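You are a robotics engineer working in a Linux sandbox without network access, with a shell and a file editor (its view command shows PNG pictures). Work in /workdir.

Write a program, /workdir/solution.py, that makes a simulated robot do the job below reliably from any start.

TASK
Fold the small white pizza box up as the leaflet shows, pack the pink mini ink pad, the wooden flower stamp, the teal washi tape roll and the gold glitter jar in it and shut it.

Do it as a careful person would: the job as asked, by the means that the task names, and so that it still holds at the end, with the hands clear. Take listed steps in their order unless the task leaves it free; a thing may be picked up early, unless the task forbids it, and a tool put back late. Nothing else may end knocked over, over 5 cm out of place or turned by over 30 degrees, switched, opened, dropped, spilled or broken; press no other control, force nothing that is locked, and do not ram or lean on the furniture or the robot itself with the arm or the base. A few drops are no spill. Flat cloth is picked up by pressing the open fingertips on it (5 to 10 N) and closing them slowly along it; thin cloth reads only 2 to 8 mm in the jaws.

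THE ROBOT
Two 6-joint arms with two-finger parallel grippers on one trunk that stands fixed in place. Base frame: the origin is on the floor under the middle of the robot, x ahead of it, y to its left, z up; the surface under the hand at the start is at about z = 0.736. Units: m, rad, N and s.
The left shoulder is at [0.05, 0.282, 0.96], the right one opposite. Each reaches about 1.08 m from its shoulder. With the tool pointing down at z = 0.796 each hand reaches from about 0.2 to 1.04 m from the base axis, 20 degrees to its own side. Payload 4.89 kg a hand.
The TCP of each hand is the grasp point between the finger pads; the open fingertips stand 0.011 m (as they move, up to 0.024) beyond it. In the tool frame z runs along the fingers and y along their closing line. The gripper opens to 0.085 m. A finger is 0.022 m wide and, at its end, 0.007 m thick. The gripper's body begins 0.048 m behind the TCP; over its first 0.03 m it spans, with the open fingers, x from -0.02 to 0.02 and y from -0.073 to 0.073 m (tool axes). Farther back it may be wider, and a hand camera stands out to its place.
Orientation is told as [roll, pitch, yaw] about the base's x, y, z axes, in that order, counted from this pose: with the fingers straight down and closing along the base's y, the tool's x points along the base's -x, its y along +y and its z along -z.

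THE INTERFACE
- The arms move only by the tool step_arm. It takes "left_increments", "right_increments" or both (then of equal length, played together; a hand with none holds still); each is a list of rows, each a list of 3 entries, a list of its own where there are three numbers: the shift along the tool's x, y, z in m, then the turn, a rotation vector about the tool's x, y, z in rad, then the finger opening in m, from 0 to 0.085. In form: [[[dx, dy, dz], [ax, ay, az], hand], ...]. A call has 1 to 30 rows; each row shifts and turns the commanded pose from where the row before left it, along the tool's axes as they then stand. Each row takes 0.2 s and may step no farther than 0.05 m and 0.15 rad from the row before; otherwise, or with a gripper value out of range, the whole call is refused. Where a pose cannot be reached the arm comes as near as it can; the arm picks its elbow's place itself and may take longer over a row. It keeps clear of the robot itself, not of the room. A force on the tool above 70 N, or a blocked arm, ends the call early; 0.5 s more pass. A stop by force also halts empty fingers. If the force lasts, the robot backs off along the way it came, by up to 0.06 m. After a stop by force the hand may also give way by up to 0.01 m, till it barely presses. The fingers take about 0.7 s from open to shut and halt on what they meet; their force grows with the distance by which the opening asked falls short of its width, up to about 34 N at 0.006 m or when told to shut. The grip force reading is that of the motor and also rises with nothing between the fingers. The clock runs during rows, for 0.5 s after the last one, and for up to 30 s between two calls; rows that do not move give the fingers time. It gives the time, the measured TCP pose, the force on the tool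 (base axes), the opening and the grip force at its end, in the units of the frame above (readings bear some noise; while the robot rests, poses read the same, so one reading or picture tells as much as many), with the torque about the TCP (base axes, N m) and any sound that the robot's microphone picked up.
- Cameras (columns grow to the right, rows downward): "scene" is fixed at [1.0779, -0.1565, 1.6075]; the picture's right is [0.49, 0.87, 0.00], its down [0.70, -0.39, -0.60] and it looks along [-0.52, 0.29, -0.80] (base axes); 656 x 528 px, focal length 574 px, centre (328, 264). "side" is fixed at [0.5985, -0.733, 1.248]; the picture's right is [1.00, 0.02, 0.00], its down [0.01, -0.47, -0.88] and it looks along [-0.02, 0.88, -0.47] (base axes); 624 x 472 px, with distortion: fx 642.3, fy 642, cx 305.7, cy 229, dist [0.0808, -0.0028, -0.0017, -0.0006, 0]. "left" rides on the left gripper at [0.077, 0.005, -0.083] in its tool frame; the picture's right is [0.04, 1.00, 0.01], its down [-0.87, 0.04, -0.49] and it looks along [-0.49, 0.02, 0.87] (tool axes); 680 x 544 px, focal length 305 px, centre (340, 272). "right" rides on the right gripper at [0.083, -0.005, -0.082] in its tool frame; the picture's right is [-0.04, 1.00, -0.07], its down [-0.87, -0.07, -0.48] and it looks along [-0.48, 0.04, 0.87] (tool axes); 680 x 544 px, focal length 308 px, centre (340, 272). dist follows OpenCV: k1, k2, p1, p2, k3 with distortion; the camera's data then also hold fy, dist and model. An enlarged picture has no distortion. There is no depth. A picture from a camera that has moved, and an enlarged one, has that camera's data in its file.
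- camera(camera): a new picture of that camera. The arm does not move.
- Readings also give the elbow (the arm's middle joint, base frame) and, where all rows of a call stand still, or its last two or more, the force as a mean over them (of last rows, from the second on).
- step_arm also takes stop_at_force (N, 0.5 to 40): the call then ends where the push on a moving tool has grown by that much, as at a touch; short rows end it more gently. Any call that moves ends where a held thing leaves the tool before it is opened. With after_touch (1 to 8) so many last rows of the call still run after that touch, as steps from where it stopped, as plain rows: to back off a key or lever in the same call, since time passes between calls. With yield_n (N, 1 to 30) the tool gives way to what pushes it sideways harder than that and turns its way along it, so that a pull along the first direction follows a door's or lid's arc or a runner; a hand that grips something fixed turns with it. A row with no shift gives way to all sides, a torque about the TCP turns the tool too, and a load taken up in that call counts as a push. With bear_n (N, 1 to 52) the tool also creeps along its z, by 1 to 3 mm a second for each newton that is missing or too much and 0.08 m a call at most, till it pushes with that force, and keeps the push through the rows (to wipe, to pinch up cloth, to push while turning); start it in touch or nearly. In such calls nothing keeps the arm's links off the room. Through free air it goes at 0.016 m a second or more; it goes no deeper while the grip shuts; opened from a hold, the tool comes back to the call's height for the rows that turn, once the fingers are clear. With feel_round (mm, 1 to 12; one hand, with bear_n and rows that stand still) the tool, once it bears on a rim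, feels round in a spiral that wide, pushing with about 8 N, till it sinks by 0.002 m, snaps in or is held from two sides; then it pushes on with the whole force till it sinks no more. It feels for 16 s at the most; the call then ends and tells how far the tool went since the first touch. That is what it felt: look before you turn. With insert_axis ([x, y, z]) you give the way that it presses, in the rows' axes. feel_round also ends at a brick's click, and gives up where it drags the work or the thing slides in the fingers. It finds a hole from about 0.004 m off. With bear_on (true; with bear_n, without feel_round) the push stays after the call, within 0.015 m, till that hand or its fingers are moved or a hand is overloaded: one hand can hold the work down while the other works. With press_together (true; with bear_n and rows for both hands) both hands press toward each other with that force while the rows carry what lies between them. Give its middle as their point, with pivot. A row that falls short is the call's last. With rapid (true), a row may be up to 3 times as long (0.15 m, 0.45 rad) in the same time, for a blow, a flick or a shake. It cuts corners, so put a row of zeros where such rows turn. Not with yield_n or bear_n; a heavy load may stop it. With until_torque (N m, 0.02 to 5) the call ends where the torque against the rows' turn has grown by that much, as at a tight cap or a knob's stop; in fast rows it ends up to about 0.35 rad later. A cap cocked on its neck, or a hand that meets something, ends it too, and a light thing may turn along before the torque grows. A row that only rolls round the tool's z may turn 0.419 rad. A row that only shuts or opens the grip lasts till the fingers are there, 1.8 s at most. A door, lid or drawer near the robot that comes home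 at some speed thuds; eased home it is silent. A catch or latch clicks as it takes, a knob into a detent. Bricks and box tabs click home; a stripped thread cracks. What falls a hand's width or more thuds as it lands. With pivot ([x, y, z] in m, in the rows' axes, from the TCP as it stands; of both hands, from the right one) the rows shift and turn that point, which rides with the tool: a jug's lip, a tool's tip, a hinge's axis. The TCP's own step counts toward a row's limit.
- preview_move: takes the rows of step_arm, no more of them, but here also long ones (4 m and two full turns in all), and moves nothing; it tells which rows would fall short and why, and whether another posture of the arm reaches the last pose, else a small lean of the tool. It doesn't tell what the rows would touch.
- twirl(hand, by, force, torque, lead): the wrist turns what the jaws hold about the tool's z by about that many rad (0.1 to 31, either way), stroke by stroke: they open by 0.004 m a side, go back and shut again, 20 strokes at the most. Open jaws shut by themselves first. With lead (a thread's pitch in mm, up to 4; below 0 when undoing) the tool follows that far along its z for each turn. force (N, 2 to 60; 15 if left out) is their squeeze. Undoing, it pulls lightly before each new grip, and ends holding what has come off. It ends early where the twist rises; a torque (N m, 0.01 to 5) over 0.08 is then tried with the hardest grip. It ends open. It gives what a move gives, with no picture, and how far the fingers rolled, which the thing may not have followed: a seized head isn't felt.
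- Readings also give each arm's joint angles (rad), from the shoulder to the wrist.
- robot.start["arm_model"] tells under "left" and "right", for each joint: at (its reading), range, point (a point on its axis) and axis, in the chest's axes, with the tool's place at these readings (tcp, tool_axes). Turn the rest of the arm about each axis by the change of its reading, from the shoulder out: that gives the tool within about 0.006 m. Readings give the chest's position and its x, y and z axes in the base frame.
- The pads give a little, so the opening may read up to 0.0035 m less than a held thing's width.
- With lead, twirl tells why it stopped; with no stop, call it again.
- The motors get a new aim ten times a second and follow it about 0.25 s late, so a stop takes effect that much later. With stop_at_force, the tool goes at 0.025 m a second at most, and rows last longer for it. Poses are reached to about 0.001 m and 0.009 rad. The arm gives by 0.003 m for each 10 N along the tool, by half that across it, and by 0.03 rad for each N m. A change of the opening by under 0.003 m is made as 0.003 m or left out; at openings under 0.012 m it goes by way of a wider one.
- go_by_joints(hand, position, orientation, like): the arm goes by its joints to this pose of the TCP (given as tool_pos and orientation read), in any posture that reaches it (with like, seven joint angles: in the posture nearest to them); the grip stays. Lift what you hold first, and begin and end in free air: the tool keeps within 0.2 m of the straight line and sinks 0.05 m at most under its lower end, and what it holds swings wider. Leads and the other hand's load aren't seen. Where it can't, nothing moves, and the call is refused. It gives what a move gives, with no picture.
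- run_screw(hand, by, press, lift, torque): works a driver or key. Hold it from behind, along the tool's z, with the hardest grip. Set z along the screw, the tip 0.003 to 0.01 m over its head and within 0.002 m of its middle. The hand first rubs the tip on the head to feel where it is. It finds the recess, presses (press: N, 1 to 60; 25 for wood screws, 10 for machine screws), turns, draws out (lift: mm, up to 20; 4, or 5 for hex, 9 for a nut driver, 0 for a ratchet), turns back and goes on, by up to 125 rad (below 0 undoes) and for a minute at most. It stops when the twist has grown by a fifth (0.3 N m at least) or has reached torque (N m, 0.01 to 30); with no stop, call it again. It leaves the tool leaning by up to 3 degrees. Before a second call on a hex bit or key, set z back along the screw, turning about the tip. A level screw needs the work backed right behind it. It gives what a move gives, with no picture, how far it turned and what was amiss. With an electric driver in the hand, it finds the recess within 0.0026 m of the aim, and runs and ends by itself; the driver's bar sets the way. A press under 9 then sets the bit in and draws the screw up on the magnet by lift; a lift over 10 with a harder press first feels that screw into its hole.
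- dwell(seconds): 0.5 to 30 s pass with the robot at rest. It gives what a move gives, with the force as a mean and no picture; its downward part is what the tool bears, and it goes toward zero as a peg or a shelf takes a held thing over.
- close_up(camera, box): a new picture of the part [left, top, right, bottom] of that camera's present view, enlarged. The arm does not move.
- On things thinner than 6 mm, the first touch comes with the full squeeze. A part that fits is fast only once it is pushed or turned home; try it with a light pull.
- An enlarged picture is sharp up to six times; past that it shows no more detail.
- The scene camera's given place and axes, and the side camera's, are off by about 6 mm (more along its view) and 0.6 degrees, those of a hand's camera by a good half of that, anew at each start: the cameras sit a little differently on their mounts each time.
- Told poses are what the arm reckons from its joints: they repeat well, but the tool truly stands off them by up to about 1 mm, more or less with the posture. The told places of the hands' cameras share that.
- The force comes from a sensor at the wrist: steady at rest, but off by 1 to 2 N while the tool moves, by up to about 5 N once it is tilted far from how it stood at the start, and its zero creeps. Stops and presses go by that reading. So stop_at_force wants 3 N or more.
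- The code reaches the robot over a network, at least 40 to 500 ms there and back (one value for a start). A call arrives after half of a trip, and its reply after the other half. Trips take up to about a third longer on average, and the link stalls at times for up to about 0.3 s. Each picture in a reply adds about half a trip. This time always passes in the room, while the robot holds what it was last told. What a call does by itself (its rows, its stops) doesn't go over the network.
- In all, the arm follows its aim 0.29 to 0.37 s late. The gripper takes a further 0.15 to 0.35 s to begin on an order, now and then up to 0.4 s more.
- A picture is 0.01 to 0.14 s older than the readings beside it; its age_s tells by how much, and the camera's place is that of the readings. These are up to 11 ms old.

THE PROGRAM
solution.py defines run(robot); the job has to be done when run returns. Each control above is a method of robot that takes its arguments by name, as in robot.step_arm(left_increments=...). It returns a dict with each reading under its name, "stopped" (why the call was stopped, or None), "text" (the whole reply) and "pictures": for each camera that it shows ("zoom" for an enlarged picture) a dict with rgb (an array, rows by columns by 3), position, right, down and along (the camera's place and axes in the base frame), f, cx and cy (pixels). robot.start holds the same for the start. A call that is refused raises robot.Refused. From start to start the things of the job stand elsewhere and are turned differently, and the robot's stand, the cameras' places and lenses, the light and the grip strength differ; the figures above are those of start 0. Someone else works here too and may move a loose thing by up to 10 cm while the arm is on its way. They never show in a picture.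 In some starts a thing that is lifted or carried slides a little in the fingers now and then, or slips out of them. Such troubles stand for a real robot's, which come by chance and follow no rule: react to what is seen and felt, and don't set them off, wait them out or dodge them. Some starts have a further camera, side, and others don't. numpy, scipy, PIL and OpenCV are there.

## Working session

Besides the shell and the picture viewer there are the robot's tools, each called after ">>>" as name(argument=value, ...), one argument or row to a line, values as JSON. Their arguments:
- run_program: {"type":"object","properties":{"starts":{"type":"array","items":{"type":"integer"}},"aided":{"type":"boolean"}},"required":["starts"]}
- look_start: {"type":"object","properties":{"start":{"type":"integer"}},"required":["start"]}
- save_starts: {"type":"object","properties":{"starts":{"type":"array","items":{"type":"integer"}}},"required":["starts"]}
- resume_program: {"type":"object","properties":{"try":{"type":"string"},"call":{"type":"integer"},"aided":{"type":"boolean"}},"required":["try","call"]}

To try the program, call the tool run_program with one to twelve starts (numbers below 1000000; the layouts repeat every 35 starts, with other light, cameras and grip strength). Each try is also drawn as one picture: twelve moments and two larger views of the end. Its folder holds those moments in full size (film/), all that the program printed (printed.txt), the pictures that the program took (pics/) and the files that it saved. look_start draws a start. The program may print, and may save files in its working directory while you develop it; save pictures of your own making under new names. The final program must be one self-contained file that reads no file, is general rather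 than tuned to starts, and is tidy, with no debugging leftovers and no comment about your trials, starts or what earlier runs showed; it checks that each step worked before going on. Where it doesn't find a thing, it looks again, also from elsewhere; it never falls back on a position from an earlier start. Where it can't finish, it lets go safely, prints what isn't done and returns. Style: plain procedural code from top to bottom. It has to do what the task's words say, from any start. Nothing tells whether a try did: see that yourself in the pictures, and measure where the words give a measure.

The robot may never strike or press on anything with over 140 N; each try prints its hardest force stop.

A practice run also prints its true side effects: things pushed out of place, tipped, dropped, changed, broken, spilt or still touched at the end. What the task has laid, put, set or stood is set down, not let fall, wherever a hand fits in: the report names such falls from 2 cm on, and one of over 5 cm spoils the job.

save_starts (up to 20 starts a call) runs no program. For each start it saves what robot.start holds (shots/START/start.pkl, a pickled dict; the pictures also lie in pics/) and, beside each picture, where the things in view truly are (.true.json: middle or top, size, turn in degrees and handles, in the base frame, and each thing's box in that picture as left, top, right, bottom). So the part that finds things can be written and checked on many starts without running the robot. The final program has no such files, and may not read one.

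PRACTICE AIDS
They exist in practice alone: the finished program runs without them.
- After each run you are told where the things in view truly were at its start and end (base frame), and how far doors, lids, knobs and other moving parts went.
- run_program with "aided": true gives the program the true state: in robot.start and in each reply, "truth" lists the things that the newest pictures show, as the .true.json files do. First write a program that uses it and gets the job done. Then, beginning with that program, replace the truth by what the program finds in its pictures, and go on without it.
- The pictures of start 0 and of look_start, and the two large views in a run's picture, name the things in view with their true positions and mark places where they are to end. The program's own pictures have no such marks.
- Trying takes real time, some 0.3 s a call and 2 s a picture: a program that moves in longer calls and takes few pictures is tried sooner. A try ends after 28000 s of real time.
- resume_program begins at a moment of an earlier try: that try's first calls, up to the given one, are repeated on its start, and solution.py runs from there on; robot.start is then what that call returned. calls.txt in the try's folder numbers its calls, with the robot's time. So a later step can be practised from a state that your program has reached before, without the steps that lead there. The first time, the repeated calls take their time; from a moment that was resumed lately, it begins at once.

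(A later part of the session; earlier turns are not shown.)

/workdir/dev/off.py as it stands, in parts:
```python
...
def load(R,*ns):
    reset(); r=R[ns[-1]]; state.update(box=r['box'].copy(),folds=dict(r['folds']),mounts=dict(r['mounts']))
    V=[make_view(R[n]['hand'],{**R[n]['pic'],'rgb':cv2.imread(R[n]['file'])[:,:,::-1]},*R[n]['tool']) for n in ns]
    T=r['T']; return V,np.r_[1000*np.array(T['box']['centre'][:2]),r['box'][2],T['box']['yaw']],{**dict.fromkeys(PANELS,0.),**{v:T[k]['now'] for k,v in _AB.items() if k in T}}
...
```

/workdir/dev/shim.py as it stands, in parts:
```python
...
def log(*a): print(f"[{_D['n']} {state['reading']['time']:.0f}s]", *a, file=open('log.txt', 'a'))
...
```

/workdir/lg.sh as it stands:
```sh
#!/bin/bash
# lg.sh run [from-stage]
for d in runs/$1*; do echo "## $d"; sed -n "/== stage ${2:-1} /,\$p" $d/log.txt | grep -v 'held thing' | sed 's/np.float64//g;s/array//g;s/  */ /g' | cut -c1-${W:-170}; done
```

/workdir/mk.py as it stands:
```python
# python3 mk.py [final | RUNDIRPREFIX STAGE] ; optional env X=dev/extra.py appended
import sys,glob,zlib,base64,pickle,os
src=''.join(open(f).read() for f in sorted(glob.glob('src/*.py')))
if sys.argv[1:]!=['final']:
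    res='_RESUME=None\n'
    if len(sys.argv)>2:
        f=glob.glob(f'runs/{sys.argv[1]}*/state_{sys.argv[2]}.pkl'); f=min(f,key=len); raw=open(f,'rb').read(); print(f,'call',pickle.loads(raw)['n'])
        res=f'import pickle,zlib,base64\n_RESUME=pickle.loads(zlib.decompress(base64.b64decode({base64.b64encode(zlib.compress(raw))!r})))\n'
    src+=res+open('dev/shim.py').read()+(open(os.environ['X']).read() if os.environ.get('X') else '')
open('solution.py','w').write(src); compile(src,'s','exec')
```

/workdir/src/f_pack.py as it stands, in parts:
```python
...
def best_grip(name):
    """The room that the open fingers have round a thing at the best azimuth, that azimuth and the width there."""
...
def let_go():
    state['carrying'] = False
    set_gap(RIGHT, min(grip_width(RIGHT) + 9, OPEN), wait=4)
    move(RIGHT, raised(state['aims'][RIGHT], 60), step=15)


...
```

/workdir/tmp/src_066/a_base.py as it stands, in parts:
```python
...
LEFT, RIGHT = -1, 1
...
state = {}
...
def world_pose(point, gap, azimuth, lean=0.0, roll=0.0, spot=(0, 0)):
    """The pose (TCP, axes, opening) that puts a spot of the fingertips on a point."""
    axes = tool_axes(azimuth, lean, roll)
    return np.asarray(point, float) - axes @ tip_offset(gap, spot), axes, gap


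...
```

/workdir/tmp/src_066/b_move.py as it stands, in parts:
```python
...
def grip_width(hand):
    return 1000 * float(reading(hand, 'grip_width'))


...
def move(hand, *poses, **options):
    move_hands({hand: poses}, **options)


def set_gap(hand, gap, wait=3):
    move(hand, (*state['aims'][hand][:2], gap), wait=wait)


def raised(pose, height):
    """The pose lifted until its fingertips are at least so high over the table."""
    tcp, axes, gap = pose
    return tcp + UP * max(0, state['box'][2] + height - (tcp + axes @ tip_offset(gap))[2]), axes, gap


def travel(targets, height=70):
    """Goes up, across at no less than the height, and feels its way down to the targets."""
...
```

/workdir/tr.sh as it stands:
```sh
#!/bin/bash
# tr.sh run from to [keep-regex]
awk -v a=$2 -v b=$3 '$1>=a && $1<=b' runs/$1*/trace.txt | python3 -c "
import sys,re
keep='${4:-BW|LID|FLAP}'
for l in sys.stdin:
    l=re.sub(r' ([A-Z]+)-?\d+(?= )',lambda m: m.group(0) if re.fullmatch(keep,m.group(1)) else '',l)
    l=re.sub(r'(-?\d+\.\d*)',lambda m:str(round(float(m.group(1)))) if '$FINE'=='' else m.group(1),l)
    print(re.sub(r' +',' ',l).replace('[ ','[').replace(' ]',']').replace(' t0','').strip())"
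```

```bash
cd /workdir && python3 an.py 068; ./lg.sh 068_start130 16 | cut -c1-150 | head -40; ./tr.sh 068_start130 1 500 | cut -c1-170 | sed -n 20,50p
```

```text
068_start130 Fmax8@390 16:pack_thin looks2; 17:shut_box h41.0
## runs/068_start130
[335 1086s] == stage 16 pack_things () [557.2 132.4 748.9 -85.1]
[349 1105s] spot 400 g88/5 t83/1 i87/1 s77/2
[356 1135s] look d [ 0.3 -0. 0.1] q0.84 | LS88 RS88 LBE84 RBE84 FW89 WT81 IW98 LW96 RW96 true [-0.5 0.6 2.1] y-85 t0
[356 1135s] spot 62 t73/1 i72/1 g89/1
[356 1135s] best_pose [557.5 132.4 748.9 -86. ]
[361 1154s] spot 150 s78/0
[361 1154s] footing 8.0
[361 1154s] pack stamp [ 7.7 10. 32. ]
[376 1194s] look d [-0.3 0.1 -0. ] q0.82 | LS88 RS88 LBE84 RBE84 FW89 WT81 IW98 LW96 RW96 true [-0.4 0.9 2.1] y-85 t0
[376 1194s] spot 62 t73/1 i73/1 s88/1 g89/1
[376 1194s] best_pose [557.2 132.5 748.9 -86. ]
[376 1194s] == stage 17 shut_box () [557.2 132.5 748.9 -85. ]
[400 1260s] lid_height 41.0
364 r[376 -70 13] F[0 0 0] g46 true [0 1 2] y-85
365 r[376 -70 13] F[0 0 0] g33 true [0 1 2] y-85
366 r[376 -70 62] F[0 0 0] g33 true [0 1 2] y-85
367 r[-37 -34 62] F[0 0 0] g33 BW43 true [0 1 2] y-85
368 r[-38 -34 21] F[0 0 0] g33 BW43 true [0 1 2] y-85
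369 r[-37 -34 5] F[0 0 0] g33 BW43 true [0 1 2] y-85
370 r[-37 -34 5] F[0 0 0] g42 BW43 true [0 1 2] y-85
371 r[-38 -33 60] F[0 0 0] g42 BW43 true [0 1 2] y-85
372 l[-90 0 185] F[2 1 2] g85 r[85 1 175] F[0 0 -1] g85 true [0 1 2] y-85
373 l[-90 0 185] F[2 1 2] g85 r[90 0 185] F[0 0 -1] g85 true [0 1 2] y-85
374 true [0 1 2] y-85
377 l[-15 198 174] F[2 0 2] g80 r[52 -79 182] F[1 0 -1] g24 BW43 FLAP58 true [0 1 2] y-85
378 l[-14 199 97] F[2 2 3] g80 r[45 -79 23] F[1 0 -1] g24 BW39 FLAP76 true [0 0 2] y-85
379 r[45 -79 23] F[1 -1 0] g10 BW39 FLAP76 true [-1 -1 2] y-85
380 l[-16 -48 142] F[2 1 3] g80 LID44 FLAP59 true [-1 -1 2] y-85
381 r[45 -79 23] F[1 0 -1] g22 LID44 FLAP59 true [-1 -1 2] y-85
382 r[170 -91 89] F[0 0 -1] g22 LID44 FLAP59 true [-1 -1 2] y-85
383 l[-15 -80 95] F[1 1 4] g80 LID69 FLAP59 true [-1 -2 2] y-85
384 r[-6 115 27] F[1 0 -1] g0 BW91 LID70 FLAP59 true [-1 -2 2] y-85
385 r[-6 93 27] F[1 0 0] g0 BW91 LID70 FLAP59 true [-1 -2 2] y-85
386 l[-11 -74 67] F[1 0 2] g80 BW91 LID73 FLAP59 true [-2 -3 2] y-85
387 l[-14 -66 75] F[1 0 1] g61 BW90 LID74 FLAP59 true [-2 -3 2] y-85
388 l[-12 -37 62] F[1 -5 2] g61 BW88 LID77 FLAP111 true [-2 -3 2] y-85
389 l[-13 -37 58] F[2 -4 4] g62 BW88 LID78 FLAP112 true [-3 -3 2] y-85
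390 l[-13 -38 55] F[1 -4 7] g62 BW88 LID82 FLAP111 true [-2 -3 2] y-85
391 l[-14 -40 51] F[1 -5 6] g66 o6 BW87 LID86 FLAP95 true [-2 -3 2] y-85
392 l[-14 -45 47] F[1 2 4] g73 BW87 LID89 FLAP88 true [-2 -6 2] y-85
393 l[-15 -52 46] F[1 2 4] g75 BW89 LID92 FLAP88 true [-2 -7 2] y-85
394 l[-16 -52 86] F[2 0 2] g74 BW88 LID93 FLAP86 true [-2 -7 2] y-85
395 r[149 130 69] F[0 0 -1] g0 LID93 FLAP86 true [-2 -7 2] y-85
396 l[-89 1 188] F[2 0 2] g85 r[84 0 178] F[0 1 -1] g85 BW88 LID93 FLAP86 true [-2 -7 2] y-85
```

```bash
cd /workdir && ./lg.sh 066_start130 16 | cut -c1-110 | grep -v best_pose | sed -n 17,45p; sed -n 420,500p runs/066_start130/calls.txt | cut -c1-60 | awk 'NR%4==0'
```

```text
[399 1004s] footing 8.0
[399 1004s] pack ink pad [ 7.9 35. 53. ]
[414 1046s] look d [-0.1 0.1 0. ] q0.84 | LS88 RS88 LBE84 RBE84 LFE90 RFE90 WT81 IW98 LW96 RW96 true [-0.3 0.6
[414 1046s] spot 62 t73/1 i72/2 g90/1
[419 1064s] spot 150 s77/0
[419 1064s] footing 8.0
[419 1064s] pack stamp [ 7.5 0. 32. ]
[431 1094s] look d [ 0.2 -0.1 0. ] q0.84 | LS88 RS88 LBE84 RBE84 LFE90 RFE90 WT81 IW98 LW96 RW96 true [-0.5 0.
[431 1094s] spot 62 t73/1 i73/2 g89/1
[436 1112s] spot 150
[440 1123s] spot 150 s68/1
[440 1123s] footing 8.0
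[440 1123s] pack stamp [ 7.8 70. 41.9]
[456 1185s] look d [-0. -0.1 -0. ] q0.84 | LS88 RS88 LBE84 RBE84 LFE90 RFE90 WT81 IW98 LW96 RW96 true [-0.6 0.
[456 1185s] spot 62 t74/1 i72/2 g90/1
[461 1218s] spot 150
[474 1255s] spot 400 g88/4 t81/4 i84/1 s74/181
[479 1296s] spot 150
[492 1332s] spot 400 g88/5 t81/2 i84/1 s77/181
[497 1373s] spot 150
[510 1409s] spot 400 g87/4 s81/181 t82/2 i85/1
[516 1451s] spot 150 s63/192
[516 1451s] footing 0.0
[516 1451s] pack stamp [ 7.8 20. 32. ]
[526 1495s] look d [ 0.1 0.1 -0. ] q0.84 | LS88 RS88 LBE84 RBE84 LFE90 RFE90 WT81 IW98 LW96 RW96 true [-0.5 0.
[526 1495s] spot 62 t73/1 i73/2 g91/1
[531 1526s] spot 150
[544 1562s] spot 400 g87/4 t81/2 i87/1 s78/180
[550 1604s] spot 150
423 1080.2 s step_arm
427 1087.7 s step_arm
431 1094.3 s camera
435 1112.2 s dwell
439 1122.9 s dwell
443 1155.4 s step_arm
447 1168.6 s step_arm
451 1181.5 s step_arm
455 1185.5 s camera
459 1216.6 s step_arm
463 1244.9 s step_arm
467 1249.3 s step_arm
471 1253.5 s step_arm
475 1289.6 s step_arm
479 1296.6 s camera
483 1323.6 s camera
487 1327.9 s camera
491 1332.2 s camera
495 1372.0 s step_arm
499 1399.7 s dwell
```

>>> resume_program(
  try="066_start130",
  call=431,
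  aided=true,
)

```text
start 130: the program ran to its end; ended at 1753 s after 166 calls; force stops 0; side effects: kit stamp was dropped, not set down; wooden flower stamp was let fall 14 cm into its place; picture: runs/069_start130/film.png
truly, at the start (base frame, m): small white pizza box middle [0.556, 0.129, 0.751], turned 3.0 degrees; pink mini ink pad middle [0.6, -0.202, 0.769], turned -57.0 degrees; small white pizza box inside top [0.556, 0.131, 0.752], turned 3.0 degrees; wooden flower stamp middle [0.516, -0.243, 0.77], turned 176.0 degrees; teal washi tape roll middle [0.535, -0.107, 0.768], turned -103.0 degrees; gold glitter jar middle [0.465, -0.138, 0.772], turned -119.0 degrees; small white pizza box back wall middle [0.552, 0.23, 0.751], turned to -0.0 degrees (shut 90.0, open 0.0); small white pizza box right back ear middle [0.647, 0.234, 0.751], turned to 0.0 degrees (shut 90.0, open 0.0); small white pizza box right side middle [0.652, 0.134, 0.751], turned to 0.0 degrees (shut 90.0, open 0.0); flowered tea towel middle [0.637, -0.512, 0.771], its own corners [[0.631, -0.362, 0.75], [0.692, -0.494, 0.752], [0.575, -0.589, 0.751], [0.657, -0.512, 0.813]], 22% lying open; small white pizza box left back ear middle [0.456, 0.225, 0.751], turned to 0.0 degrees (shut 90.0, open 0.0); small white pizza box lid middle [0.547, 0.326, 0.751], turned to 0.0 degrees (shut 90.0, open 0.0); small white pizza box right lid wing middle [0.634, 0.333, 0.751], turned to 0.0 degrees (shut 90.0, open 0.0); small white pizza box left side middle [0.46, 0.125, 0.751], turned to 0.0 degrees (shut 90.0, open 0.0); small goods board middle [0.536, -0.166, 0.754], turned -157.0 degrees; small white pizza box left lid wing middle [0.46, 0.325, 0.751], turned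 to 0.0 degrees (shut 90.0, open 0.0)
truly, at the end (base frame, m): small white pizza box middle [0.558, 0.133, 0.751], turned -85.0 degrees; pink mini ink pad middle [0.588, 0.164, 0.764], turned -86.0 degrees; wooden flower stamp middle [0.521, -0.239, 0.77], turned 25.0 degrees; teal washi tape roll middle [0.531, 0.099, 0.763], turned -149.0 degrees; gold glitter jar middle [0.596, 0.095, 0.766], turned -74.0 degrees; small white pizza box left side middle [0.551, 0.21, 0.771], turned to 88.3 degrees (shut 90.0, open 0.0); small white pizza box left lid wing middle [0.709, 0.217, 0.842], turned to 96.4 degrees (shut 90.0, open 0.0); small white pizza box left back ear middle [0.633, 0.195, 0.771], turned to 83.8 degrees (shut 90.0, open 0.0); small white pizza box wall top middle [0.479, 0.126, 0.791], turned to 80.7 degrees (shut 90.0, open 0.0); small white pizza box front wall middle [0.476, 0.126, 0.771], turned to 89.3 degrees (shut 90.0, open 0.0); small white pizza box lid middle [0.723, 0.147, 0.83], turned to 0.3 degrees (shut 90.0, open 0.0); small white pizza box back wall middle [0.653, 0.141, 0.764], turned to 42.8 degrees (shut 90.0, open 0.0); small white pizza box lid flap middle [0.775, 0.152, 0.897], turned to 58.5 degrees (shut 90.0, open 0.0); small white pizza box right back ear middle [0.643, 0.085, 0.771], turned to 83.8 degrees (shut 90.0, open 0.0); small white pizza box right side middle [0.564, 0.056, 0.771], turned to 88.3 degrees (shut 90.0, open 0.0); small white pizza box right lid wing middle [0.721, 0.076, 0.842], turned to 95.5 degrees (shut 90.0, open 0.0)
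truly, parts that move: small white pizza box back wall turns from 90 (shut) to 0 (open) degrees: -0 at the start, -0 to 42.8 on the way, 42.8 at the end; small white pizza box right back ear turns from 90 (shut) to 0 (open) degrees: 0 at the start, 0 to 83.8 on the way, 83.8 at the end; small white pizza box right side turns from 90 (shut) to 0 (open) degrees: 0 at the start, 0 to 88.3 on the way, 88.3 at the end; small white pizza box left back ear turns from 90 (shut) to 0 (open) degrees: 0 at the start, 0 to 83.8 on the way, 83.8 at the end; small white pizza box lid turns from 90 (shut) to 0 (open) degrees: 0 at the start, 0 to 0.3 on the way, 0.3 at the end; small white pizza box right lid wing turns from 90 (shut) to 0 (open) degrees: 0 at the start, 0 to 95.5 on the way, 95.5 at the end; small white pizza box left side turns from 90 (shut) to 0 (open) degrees: 0 at the start, 0 to 88.3 on the way, 88.3 at the end; small white pizza box left lid wing turns from 90 (shut) to 0 (open) degrees: 0 at the start, 0 to 96.4 on the way, 96.4 at the end
Not done: packing the things, shutting the box (the stamp is not to be found).
```

```bash
cd /workdir && ./lg.sh 069_start130 16 | cut -c1-130 | grep -v best_pose | head -50; ./tr.sh 069_start130 356 400 | cut -c1-150; sed -n 1,60p dev/shim.py
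```

```text
## runs/069_start130
[335 1094s] == stage 16 pack_things () [557.2 132.4 748.9 -85.1]
[349 1111s] spot 400 g89/5 t83/1 i86/1
[355 1142s] look d [ 0.4 0.2 -0. ] q0.84 | LS88 RS88 LBE84 RBE84 FW89 WT81 IW98 LW96 RW96 true [-0.3 0.5 2.1] y-85 t0
[355 1142s] spot 62 t73/1 i74/1 g90/1
[369 1167s] spot 400 g85/4 t82/2 i87/1 s56/328
[374 1207s] spot 150 t85/1 i86/1 g90/2
[386 1243s] spot 400 s59/328 t82/2 i87/1 g88/4
[391 1283s] spot 150 t85/1 i87/1 g89/1
[404 1320s] spot 400 s65/305 t82/2 i85/1 g88/4
[409 1361s] spot 150 t87/1 i85/2 g93/3
[423 1399s] spot 400 s67/305 g88/4 t82/2 i87/1
[428 1439s] spot 150 t87/1 i84/3 g93/3
[440 1476s] spot 400 s67/305 t83/2 i86/1 g87/4
[445 1517s] spot 150 t88/1 i85/3 g93/3
[457 1553s] spot 400 s67/305 t83/2 i87/1 g89/4
[462 1594s] spot 150 t88/1 i85/3 g92/3
[475 1631s] spot 400 s67/329 t82/2 i86/1 g75/4
[481 1673s] spot 150 t85/1 i87/1 g89/1
[496 1712s] spot 400 s68/332 t83/2 i87/1 g72/4
356 l[-200 -21 220] F[3 1 2] g85 BW43 FLAP58 true [0 0 2] y-85
357 l[-200 -20 220] F[2 1 2] g85 BW43 FLAP58 true [0 0 2] y-85
358 l[-122 -37 330] F[1 0 2] g85 r[378 -80 330] F[1 0 -1] g85 FLAP58 true [0 0 2] y-85
359 FLAP58 true [0 0 2] y-85
362 l[-114 52 330] F[0 0 1] g85 r[385 10 330] F[0 -1 0] g85 BW43 FLAP58 true [0 0 2] y-85
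363 BW43 FLAP58 true [0 0 2] y-85
366 l[-97 236 330] F[0 -1 0] g85 r[401 194 330] F[0 0 0] g85 BW43 FLAP58 true [0 0 2] y-85
367 BW43 FLAP58 true [0 0 2] y-85
370 l[-200 -20 220] F[2 1 3] g85 BW43 FLAP58 true [0 0 2] y-85
371 r[113 76 170] F[0 0 -1] g85 BW43 FLAP58 true [0 0 2] y-85
372 r[113 76 163] F[0 0 0] g85 BW43 FLAP58 true [0 0 2] y-85
373 BW43 FLAP58 true [0 0 2] y-85
375 l[-121 -38 330] F[1 0 2] g85 r[378 -80 330] F[1 -1 -1] g85 FLAP58 true [0 0 2] y-85
376 FLAP58 true [0 0 2] y-85
379 l[-114 52 330] F[1 -1 1] g85 r[385 10 330] F[0 -1 0] g85 BW43 FLAP58 true [0 0 2] y-85
380 BW43 FLAP58 true [0 0 2] y-85
383 l[-98 236 331] F[0 -1 0] g85 r[401 194 330] F[0 0 0] g85 BW43 FLAP58 true [0 0 2] y-85
384 BW43 FLAP58 true [0 0 2] y-85
387 l[-200 -20 220] F[2 0 2] g85 BW43 FLAP58 true [0 0 2] y-85
388 r[113 76 170] F[1 -1 0] g85 BW43 FLAP58 true [0 0 2] y-85
389 r[112 76 163] F[0 0 -1] g85 BW43 FLAP58 true [0 0 2] y-85
390 BW43 FLAP58 true [0 0 2] y-85
392 l[-122 -37 331] F[1 0 1] g85 r[377 -80 330] F[0 0 -2] g85 FLAP58 true [0 0 2] y-85
393 l[-120 -37 330] F[1 0 2] g85 r[377 -80 330] F[1 -1 -2] g85 FLAP58 true [0 0 2] y-85
394 FLAP58 true [0 0 2] y-85
397 l[-113 52 330] F[1 0 2] g85 r[385 10 330] F[0 -1 0] g85 BW43 FLAP58 true [0 0 2] y-85
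398 BW43 FLAP58 true [0 0 2] y-85
# ---- dev shim
import pickle as _pk, time as _tm
np.set_printoptions(precision=1, suppress=True, linewidth=200)
_D = {'n': 0, 'T': {}, 'views': [], 'fresh': set(), 'k': 0}
_AB = {'left side':('side',-1),'right side':('side',1),'left back ear':('back ear',-1),'right back ear':('back ear',1),'left front ear':('front ear',-1),'right front ear':('front ear',1),'back wall':'back','front wall':'front','wall top':'top','inner wall':'inner','lid':'lid','lid flap':'flap','left lid wing':('wing',-1),'right lid wing':('wing',1)}
_SH = dict(zip(_AB.values(),'LS RS LBE RBE LFE RFE BW FW WT IW LID FLAP LW RW'.split()),floor='FLOOR')
def log(*a): print(f"[{_D['n']} {state['reading']['time']:.0f}s]", *a, file=open('log.txt', 'a'))
def _tr(): return ' '.join(f"{_SH[v]}{_D['T'][n]['now']:.0f}" for n, v in _AB.items() if n in _D['fresh'] and abs(_D['T'][n]['now']) > 2)
def _err():
    b = _D['T'].get('box'); return '' if not b else f"true {to_box(1000*np.array(b['centre']))-(0,81.6-81.6*cos(b['tilt']),81.6*sin(b['tilt']))} y{b['yaw']:.0f} t{b['tilt']}"
_call0 = call
def call(control, **kw):
    _D['n'] += 1; r = _call0(control, **kw)
    if control != 'camera' or _D.get('last') != 'camera': _D['fresh'] = set()
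    _D['last'] = control
    for t in r.get('truth') or []:
        n = t['name'].replace('small white pizza ', '').replace('box ', ''); _D['T'][n] = t; _D['fresh'].add(n)
    ex = [l for l in r['text'].split('\n') if l and not l.startswith(('time', 'left', 'right', 'chest', 'stops so'))]
    if ex and control != 'camera' and not (state['carrying'] and 'as much as was asked' in str(ex)): log('>>', str(ex)[:105])
    if control in ('step_arm', 'dwell'):
        print(_D['n'], *[f"{HANDS[h][0]}{to_box(fingertip(h))} F{reading(h,'ft_force')@turn(UP,state['box'][3])} g{1000*reading(h,'grip_width'):.1f}" for h in HANDS if f'{HANDS[h]}_increments' in kw], *[f"o{length(reading(h,'ft_force')):.0f}" for h in HANDS if f'{HANDS[h]}_increments' not in kw and length(reading(h,'ft_force'))>5], _tr(), _err(), file=open('trace.txt', 'a'))
    return r
_mv0 = make_view
def make_view(hand, picture, tcp, axes, gap):
    v = _mv0(hand, picture, tcp, axes, gap)
    _D['views'].append(dict(n=_D['n'], hand=hand, tool=(tcp, axes, gap), pic={k: x for k, x in picture.items() if k != 'rgb'}, T={k: _D['T'][k] for k in _D['T']}, box=state['box'].copy(), folds=dict(state['folds']), mounts=dict(state['mounts'])))
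    _pk.dump(_D['views'], open('views.pkl', 'wb')); return v
_look0 = look
def look(firm, unsure=(), *a, **k):
    b = state['box'].copy(); v = _look0(firm, unsure, *a, **k)
    log('look d', (state['box'] - b)[[0, 1, 3]], f"q{rim_match(v, state['box'], state['folds'], firm):.2f}", *[f"{_SH[n]}={state['folds'][n]:.0f}" for n in unsure], '|', _tr(), _err()); return v
def _wrap(name):
    f = globals()[name]
    def g(*a, **k):
        if name in _STAGES and not _D.get('in'):
            _D['k'] += 1
            if _RESUME and _D['k'] < _RESUME['k']: return
            _pk.dump(dict(k=_D['k'], n=_D['n'], state={x: (y.astype(np.float16) if x == 'room' else y) for x, y in state.items() if x not in ('robot', 'reading')}), open(f"state_{_D['k']}.pkl", 'wb'))
            log('== stage', _D['k'], name, str(a)[:24], state['box'])
        _D['in'] = _D.get('in', 0) + 1
        try: r = f(*a, **k)
        finally: _D['in'] -= 1
        if name not in _STAGES: log(name, str(r)[:150] if name != 'search_box' else (r[0], r[2]))
        return r
    globals()[name] = g
_STAGES = 'find_blank turn_blank make_room_for fold_panel fold_ears fold_front fold_back_wall crease_lid_panel tip_back pack_things shut_box'.split()
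for _n in _STAGES + ['best_pose', 'search_box', 'lid_height', 'footing']:
    if _n in globals(): _wrap(_n)
_begin0 = begin
def begin(robot):
    if 'left_tool_pos' not in robot.start: robot.start.update(robot.dwell(seconds=0.5)); _D['n'] += 1
    _begin0(robot)
    if _RESUME:
        state.update(_RESUME['state']); _D['n'] += _RESUME['n']
        if 'room' in state: state['room'] = state['room'].astype(float)

_IT={'ink pad':'pink mini ink pad','stamp':'wooden flower stamp','tape roll':'teal washi tape roll','glitter jar':'gold glitter jar'}
_spot0 = spot_things
def spot_things(*a, **k):
    r = _spot0(*a, **k)
```

View /workdir/runs/069_start130/film.png

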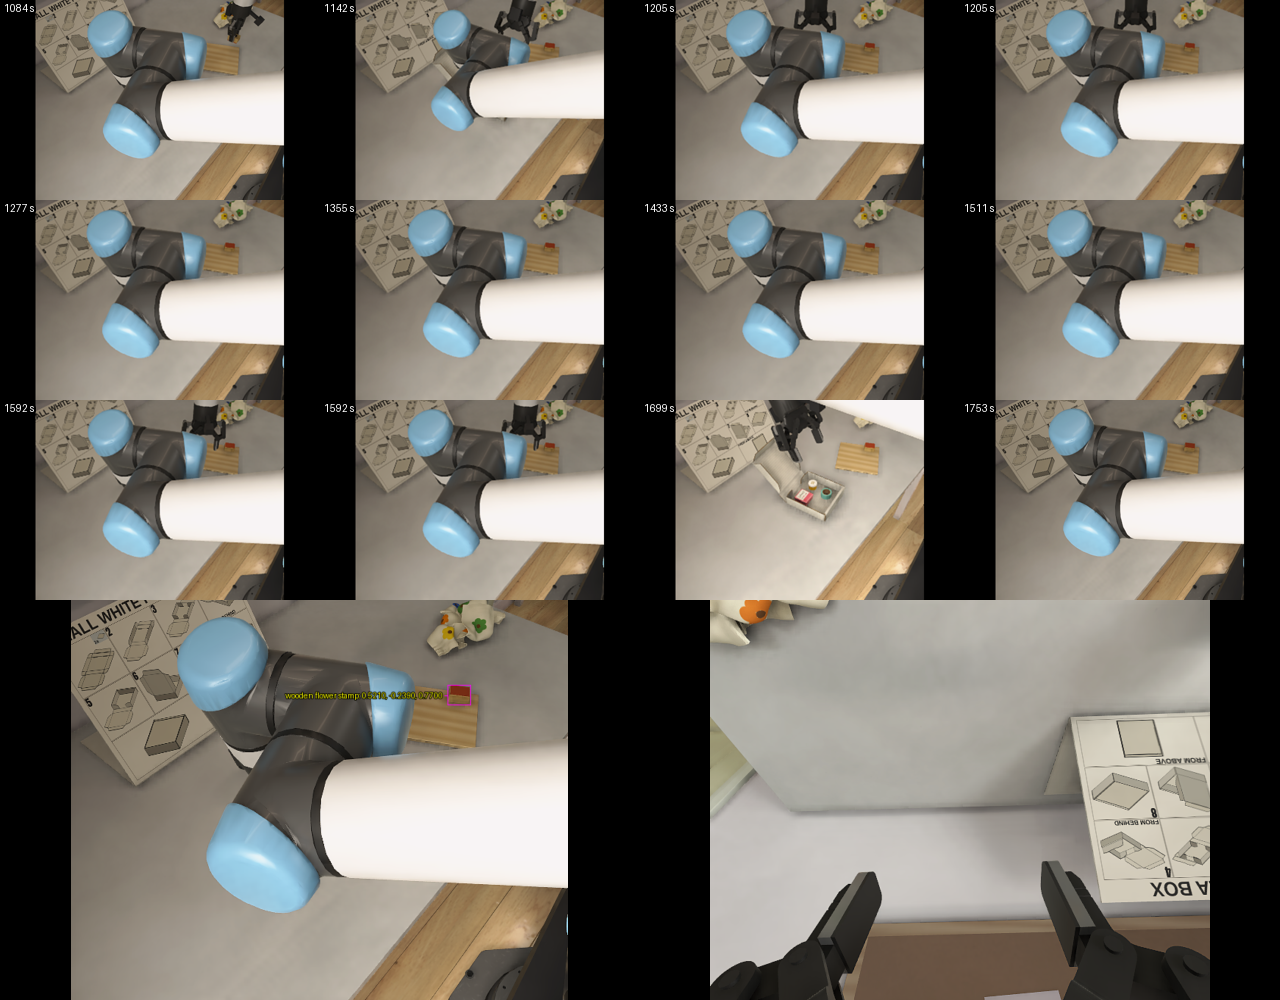

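```bash
cd /workdir && ./tr.sh 066_start130 419 441 | cut -c1-150; grep -n '^\[42[0-9]\|^\[43[0-1]' runs/066_start130/log.txt | cut -c1-200; sed -n 419,432p runs/066_start130/calls.txt; ls runs/066_start130/pics | awk -F_ '$1>=419 && $1<=441'; ./tr.sh 068_start130 335 345 | cut -c1-150; ./tr.sh 067_start130 397 408 | cut -c1-150;  grep -n '^\[40[0-8]' runs/067_start130/log.txt | cut -c1-200
```

```text
420 r[370 -75 181] F[0 0 -1] g46 BW43 true [0 1 2] y-85
421 r[370 -73 170] F[0 0 -1] g46 BW43 true [0 1 2] y-85
422 r[370 -74 55] F[0 0 0] g46 true [0 1 2] y-85
423 r[370 -74 12] F[1 0 0] g46 true [0 1 2] y-85
424 r[370 -74 12] F[0 0 0] g33 true [0 1 2] y-85
425 r[370 -74 61] F[0 0 -1] g0 true [0 1 2] y-85
426 r[370 -74 61] F[0 0 -1] g10 true [0 1 2] y-85
427 r[370 -74 62] F[0 -1 0] g10 true [0 1 2] y-85
428 l[-90 0 185] F[2 0 2] g85 r[84 0 173] F[1 0 -1] g85 true [0 1 2] y-85
429 true [0 1 2] y-85
432 l[-200 -20 220] F[2 1 2] g85 BW43 true [0 0 2] y-85
433 r[428 -67 170] F[0 -1 -1] g85 true [0 0 2] y-85
434 r[428 -67 162] F[0 0 0] g85 true [0 0 2] y-85
435 true [0 0 2] y-85
437 r[428 -67 170] F[1 0 0] g85 true [0 0 2] y-85
438 r[428 -67 162] F[1 0 0] g85 true [0 0 2] y-85
439 true [0 0 2] y-85
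441 r[387 -73 178] F[0 0 0] g56 BW43 true [0 0 2] y-85
77:[425 1084s] >> ['stopped in row 6 (right hand): the held thing left the tool; the commanded pose is now the measured one
78:[431 1094s] look d [ 0.2 -0.1  0. ] q0.84 | LS88 RS88 LBE84 RBE84 LFE90 RFE90 WT81 IW98 LW96 RW96 true [-0.5  0.4  2.1] y-85 t0
79:[431 1094s] spot 62 t73/1 i73/2 g89/1
80:[431 1094s] best_pose [557.6 132.5 748.9 -86. ]
419 1064.0 s camera
420 1074.4 s step_arm
421 1075.4 s step_arm
422 1077.7 s step_arm
423 1080.2 s step_arm
424 1082.8 s step_arm
425 1084.4 s step_arm
426 1086.7 s step_arm
427 1087.7 s step_arm
428 1092.7 s step_arm
429 1093.9 s dwell
430 1094.1 s camera
431 1094.3 s camera
432 1103.2 s step_arm
425_left.json
425_left.png
426_right.json
426_right.png
431_right.json
431_right.png
336 l[-214 -118 368] F[1 0 1] g85 r[213 -250 336] F[2 0 -1] g85 true [0 1 2] y-85
337 true [0 1 2] y-85
340 l[-113 52 331] F[0 -1 1] g85 r[385 10 331] F[1 -1 0] g85 BW43 FLAP58 true [0 1 2] y-85
341 l[-114 53 330] F[1 0 1] g85 r[385 10 331] F[1 0 0] g85 BW43 FLAP58 true [0 1 2] y-85
342 BW43 FLAP58 true [0 1 2] y-85
345 l[-99 237 330] F[0 -1 0] g85 r[401 194 332] F[0 0 0] g85 BW43 FLAP58 true [0 1 2] y-85
398 r[337 14 176] F[0 0 0] g67 true [0 0 2] y-85
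399 r[337 13 55] F[0 0 0] g67 true [0 0 2] y-85
400 r[337 13 15] F[0 0 0] g67 true [0 0 2] y-85
401 r[337 13 15] F[1 0 0] g53 true [0 0 2] y-85
402 r[337 14 62] F[0 0 0] g32 true [0 0 2] y-85
403 r[337 14 62] F[0 0 0] g42 true [0 0 2] y-85
404 r[337 14 64] F[0 0 0] g42 true [0 0 2] y-85
405 l[-90 0 185] F[2 1 2] g85 r[85 0 175] F[1 0 0] g85 true [0 0 2] y-85
406 true [0 0 2] y-85
21:[402 1022s] >> ['stopped in row 6 (right hand): the held thing left the tool; the commanded pose is now the measured one
22:[408 1031s] look d [ 0.  -0.1  0. ] q0.87 | LS88 RS88 LBE84 RBE84 LFE90 RFE90 WT81 IW98 LW96 RW96 true [-0.6  0.4  2.1] y-85 t0
23:[408 1031s] spot 62 t72/1 g80/1
24:[408 1031s] best_pose [557.7 132.4 748.9 -86. ]
```

```bash
cd /workdir && ls runs/066_start130 runs/066_start130/film runs/069_start130/film; cat runs/066_start130/printed.txt; grep -il "let fall" -r runs --include=*.txt --include=*.json | head; head -5 runs/069_start130/calls.txt; sed -n 420,436p runs/069_start130/calls.txt
```

```text
runs/066_start130:
calls.txt
film
film.png
log.txt
pics
printed.txt
solution.py
state_1.pkl
state_10.pkl
state_11.pkl
state_12.pkl
state_13.pkl
state_14.pkl
state_15.pkl
state_16.pkl
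state_17.pkl
state_2.pkl
state_3.pkl
state_4.pkl
state_5.pkl
state_6.pkl
state_7.pkl
state_8.pkl
state_9.pkl
trace.txt
views.pkl

runs/066_start130/film:
00_0s.png
01_57s.png
02_113s.png
03_191s.png
04_312s.png
05_485s.png
06_819s.png
07_1015s.png
08_1290s.png
09_1628s.png
10_2018s.png
11_2438s.png

runs/069_start130/film:
00_1084s.png
01_1142s.png
02_1205s.png
03_1205s.png
04_1277s.png
05_1355s.png
06_1433s.png
07_1511s.png
08_1592s.png
09_1592s.png
10_1699s.png
11_1753s.png
The box is folded, packed and shut.
1 2.6 s step_arm
2 3.7 s dwell
3 3.9 s camera
4 4.1 s camera
5 6.8 s step_arm
420 1074.4 s step_arm
421 1075.4 s step_arm
422 1077.7 s step_arm
423 1080.2 s step_arm
424 1082.8 s step_arm
425 1084.4 s step_arm
426 1086.2 s step_arm
427 1087.3 s step_arm
428 1092.3 s step_arm
429 1093.4 s dwell
430 1093.6 s camera
431 1093.8 s camera
432 1099.0 s step_arm
433 1100.1 s dwell
434 1100.3 s camera
435 1100.7 s camera
436 1103.4 s step_arm
```

```bash
cd /workdir && ls runs/068_start130/film runs/067_start130/film | head -30; python3 -c "
import cv2,numpy as np,glob
fs=['runs/069_start130/film/00_1084s.png','runs/069_start130/film/01_1142s.png']+sorted(glob.glob('runs/068_start130/film/*'))[:2]
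ims=[cv2.resize(cv2.imread(f)[0:220,420:620],None,fx=1.8,fy=1.8,interpolation=cv2.INTER_CUBIC) for f in fs]
cv2.imwrite('tmp/b.png',np.hstack(ims)); print(fs)"
python3 - <<'E'
import pickle
V=pickle.load(open('/workdir/runs/066_start130/views.pkl','rb'))
for v in V:
    if 418<v['n']<462: t=v['T']['wooden flower stamp']; print(v['n'],t['centre'],t['yaw'],t.get('tilt'))
E
```

```text
runs/067_start130/film:
00_0s.png
01_45s.png
02_90s.png
03_127s.png
04_191s.png
05_277s.png
06_391s.png
07_555s.png
08_774s.png
09_912s.png
10_1068s.png
11_1223s.png

runs/068_start130/film:
00_825s.png
01_869s.png
02_917s.png
03_917s.png
04_966s.png
05_1017s.png
06_1074s.png
07_1133s.png
08_1194s.png
09_1194s.png
10_1257s.png
11_1267s.png
['runs/069_start130/film/00_1084s.png', 'runs/069_start130/film/01_1142s.png', 'runs/068_start130/film/00_825s.png', 'runs/068_start130/film/01_869s.png']
419 [0.516, -0.243, 0.77] 176.0 0
430 [0.518, -0.26, 0.774] 161.0 90
431 [0.518, -0.26, 0.774] 161.0 90
436 [0.518, -0.26, 0.774] 161.0 90
440 [0.518, -0.26, 0.774] 161.0 90
455 [0.526, -0.275, 0.767] 20.0 25
456 [0.526, -0.275, 0.767] 20.0 25
461 [0.526, -0.275, 0.767] 20.0 25
```

View /workdir/tmp/b.png

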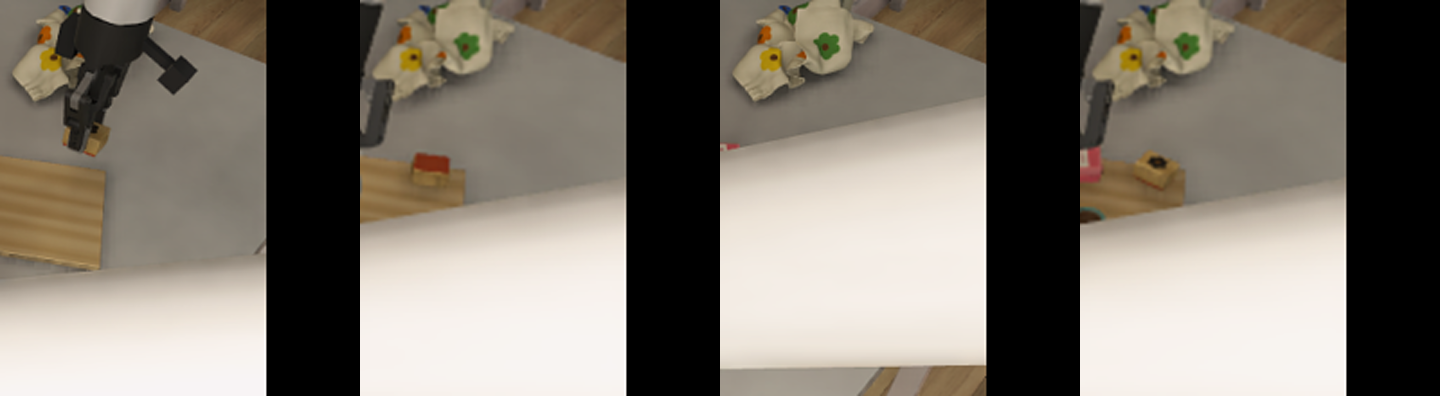

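```bash
cd /workdir
ls dev; cat dev/x4.py; echo ------; cat dev/x5.py; ls runs | tail -30 | tr '\n' ' '
```

```text
b.py
e1.py
e10.py
e11.py
e12.py
e13.py
e14.py
e15.py
e16.py
e17.py
e18.py
e19.py
e2.py
e20.py
e21.py
e22.py
e3.py
e4.py
e5.py
e6.py
e7.py
e8.py
e9.py
ed.py
lib0.py
off.py
shim.py
stages.py
util.py
x1.py
x2.py
x3.py
x4.py
x5.py
def run(robot):
    begin(robot); find_blank(); turn_blank()
------
def _above(name):
    place=1000*np.array(_D['T'][_IT[name]]['centre'][:2])
    axes = tool_axes(across_arm(place), -12)
    views_from({RIGHT: (np.r_[place+(8,8), state['box'][2] + 270] - axes @ HAND_CAMERA, axes, OPEN)}, 120)
    t=_D['T'][_IT[name]]; log('PIC',name,t['tilt'],t['foot_top_z'],t['centre'])
    return 1000*np.array(t['centre'][:2]),1000*np.array(t['foot_top_z'])
def run(robot):
    begin(robot); find_blank(); search_things()
    P=map_points(0)[...,:2]; rim=to_world(np.vstack([p['points'] for p in PANELS.values()]+[[(0,y,0) for y in range(-100,300,30)]]))[::3,:2]
    ok=(state['room']>50)&(on_table(P)>60)&(np.min([length(P-q) for q in rim],0)>55)&(length(P-arm_base(RIGHT)[:2])>400)
    spots={}
    for name in THINGS:
        c=np.where(ok,length(P-(480,-250)),1e9); spots[name]=P.reshape(-1,2)[c.argmin()]; ok&=length(P-spots[name])>105
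    log(spots); AZ={n:best_grip(n)[1] for n in THINGS}; W={n:state['things'][n]['size'][1] for n in THINGS}
    now={n:_above(n) for n in THINGS}
    for l0,l1 in ((0,0),(-45,40),(-8,40)):
        for name in sorted(THINGS,key=lambda n:-best_grip(n)[0]):
            w=W[name]; place,(z0,z1)=now[name]
            try:
                h=12 if l0==-45 else max(4,z1-z0-25)
                travel({RIGHT:(*world_pose((*place,z0+h),w,AZ[name],l0)[:2],w+14)},70); set_gap(RIGHT,0,wait=5); log('w',grip_width(RIGHT))
                az=AZ[name]=85; Q=lambda z:(*world_pose((*spots[name],state['box'][2]+z),w,az,l1)[:2],0)
                move(RIGHT,raised(state['aims'][RIGHT],70),Q(70),step=20,wait=3)
                with suppress(Blocked): move(RIGHT,Q(36 if l0 else 15),step=10,stop_at_force=4); move(RIGHT,Q(10 if l0 else 2),step=1.5,stop_at_force=4)
                let_go()
            except Blocked as e: log('blocked',str(e)[:50]); let_go()
        now={n:_above(n) for n in THINGS}
        survey(); log('SURVEY'); stand_back(LEFT)
059_start103 059_start104 059_start105 059_start111 059_start112 059_start114 059_start115 059_start120 059_start127 060_start103 060_start111 060_start114 060_start120 061_start111 062_start114 063_start114 064_start111 065_start36 065_start90 065_start93 065_start99 066_start103 066_start111 066_start114 066_start120 066_start130 066_start131 067_start130 068_start130 069_start130 
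```

```bash
cd /workdir && cat > dev/x6.py <<'E'
_pack1=pack; _tumbled=set()
def pack(name, foot):
    if name in _tumbled: return _pack1(name, foot)
    _tumbled.add(name); t=state['things'][name]; _,az,w=best_grip(name); z0=state['box'][2]+foot
    try:
        travel({RIGHT:(*world_pose((*t['place'],z0+12),w,az,-45)[:2],w+14)},170); set_gap(RIGHT,0,wait=5); log('TUMBLE',name,grip_width(RIGHT))
        Q=lambda z:(*world_pose((*t['place'],z0+z),w,85,40)[:2],0)
        move(RIGHT,raised(state['aims'][RIGHT],90),Q(80),step=20,wait=3)
        with suppress(Blocked): move(RIGHT,Q(36),step=10,stop_at_force=4); move(RIGHT,Q(10),step=1.5,stop_at_force=4)
    except Blocked as e: log('blocked',str(e)[:50])
    let_go()
E
X=dev/x6.py python3 mk.py 066_start130 16
```

```text
runs/066_start130/state_16.pkl call 335
```

>>> resume_program(
  try="066_start130",
  call=335,
  aided=true,
)

```text
start 130: the program ran to its end; ended at 2400 s after 369 calls; force stops 0; side effects: none; picture: runs/070_start130/film.png
truly, at the start (base frame, m): small white pizza box middle [0.556, 0.129, 0.751], turned 3.0 degrees; pink mini ink pad middle [0.6, -0.202, 0.769], turned -57.0 degrees; small white pizza box inside top [0.556, 0.131, 0.752], turned 3.0 degrees; wooden flower stamp middle [0.516, -0.243, 0.77], turned 176.0 degrees; teal washi tape roll middle [0.535, -0.107, 0.768], turned -103.0 degrees; gold glitter jar middle [0.465, -0.138, 0.772], turned -119.0 degrees; small white pizza box back wall middle [0.552, 0.23, 0.751], turned to -0.0 degrees (shut 90.0, open 0.0); small white pizza box right back ear middle [0.647, 0.234, 0.751], turned to 0.0 degrees (shut 90.0, open 0.0); small white pizza box right side middle [0.652, 0.134, 0.751],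 turned to 0.0 degrees (shut 90.0, open 0.0); flowered tea towel middle [0.637, -0.512, 0.771], its own corners [[0.631, -0.362, 0.75], [0.692, -0.494, 0.752], [0.575, -0.589, 0.751], [0.657, -0.512, 0.813]], 22% lying open; small white pizza box left back ear middle [0.456, 0.225, 0.751], turned to 0.0 degrees (shut 90.0, open 0.0); small white pizza box lid middle [0.547, 0.326, 0.751], turned to 0.0 degrees (shut 90.0, open 0.0); small white pizza box right lid wing middle [0.634, 0.333, 0.751], turned to 0.0 degrees (shut 90.0, open 0.0); small white pizza box left side middle [0.46, 0.125, 0.751], turned to 0.0 degrees (shut 90.0, open 0.0); small goods board middle [0.536, -0.166, 0.754], turned -157.0 degrees; small white pizza box left lid wing middle [0.46, 0.325, 0.751], turned to 0.0 degrees (shut 90.0, open 0.0)
truly, at the end (base frame, m): small white pizza box middle [0.552, 0.134, 0.751], turned -85.0 degrees; pink mini ink pad middle [0.583, 0.165, 0.764], turned -174.0 degrees; small white pizza box inside top [0.554, 0.134, 0.752], turned -85.0 degrees; wooden flower stamp middle [0.517, 0.167, 0.764], turned 96.0 degrees; teal washi tape roll middle [0.524, 0.099, 0.763], turned 86.0 degrees; gold glitter jar middle [0.592, 0.096, 0.766], turned -160.0 degrees; small white pizza box left lid wing middle [0.55, 0.204, 0.774], turned to 96.3 degrees (shut 90.0, open 0.0); small white pizza box right lid wing middle [0.563, 0.064, 0.774], turned to 95.4 degrees (shut 90.0, open 0.0); small white pizza box left side middle [0.546, 0.21, 0.771], turned to 89.1 degrees (shut 90.0, open 0.0); small white pizza box right side middle [0.559, 0.057, 0.771], turned to 89.1 degrees (shut 90.0, open 0.0); small white pizza box lid middle [0.559, 0.134, 0.788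], turned to 93.5 degrees (shut 90.0, open 0.0); small white pizza box left back ear middle [0.625, 0.195, 0.771], turned to 89.9 degrees (shut 90.0, open 0.0); small white pizza box right back ear middle [0.635, 0.086, 0.771], turned to 89.9 degrees (shut 90.0, open 0.0); small white pizza box wall top middle [0.474, 0.127, 0.791], turned to 78.7 degrees (shut 90.0, open 0.0); small white pizza box lid flap middle [0.482, 0.127, 0.772], turned to 86.1 degrees (shut 90.0, open 0.0); small white pizza box inner wall middle [0.478, 0.127, 0.772], turned to 100.1 degrees (shut 90.0, open 0.0)
truly, parts that move: small white pizza box back wall turns from 90 (shut) to 0 (open) degrees: -0 at the start, -0 to 90.6 on the way, 87.6 at the end; small white pizza box right back ear turns from 90 (shut) to 0 (open) degrees: 0 at the start, 0 to 92.3 on the way, 89.9 at the end; small white pizza box right side turns from 90 (shut) to 0 (open) degrees: 0 at the start, 0 to 89.1 on the way, 89.1 at the end; small white pizza box left back ear turns from 90 (shut) to 0 (open) degrees: 0 at the start, 0 to 92.3 on the way, 89.9 at the end; small white pizza box lid turns from 90 (shut) to 0 (open) degrees: 0 at the start, 0 to 93.5 on the way, 93.5 at the end; small white pizza box right lid wing turns from 90 (shut) to 0 (open) degrees: 0 at the start, 0 to 95.5 on the way, 95.4 at the end; small white pizza box left side turns from 90 (shut) to 0 (open) degrees: 0 at the start, 0 to 89.1 on the way, 89.1 at the end; small white pizza box left lid wing turns from 90 (shut) to 0 (open) degrees: 0 at the start, 0 to 96.4 on the way, 96.3 at the end
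The box is folded, packed and shut.
```

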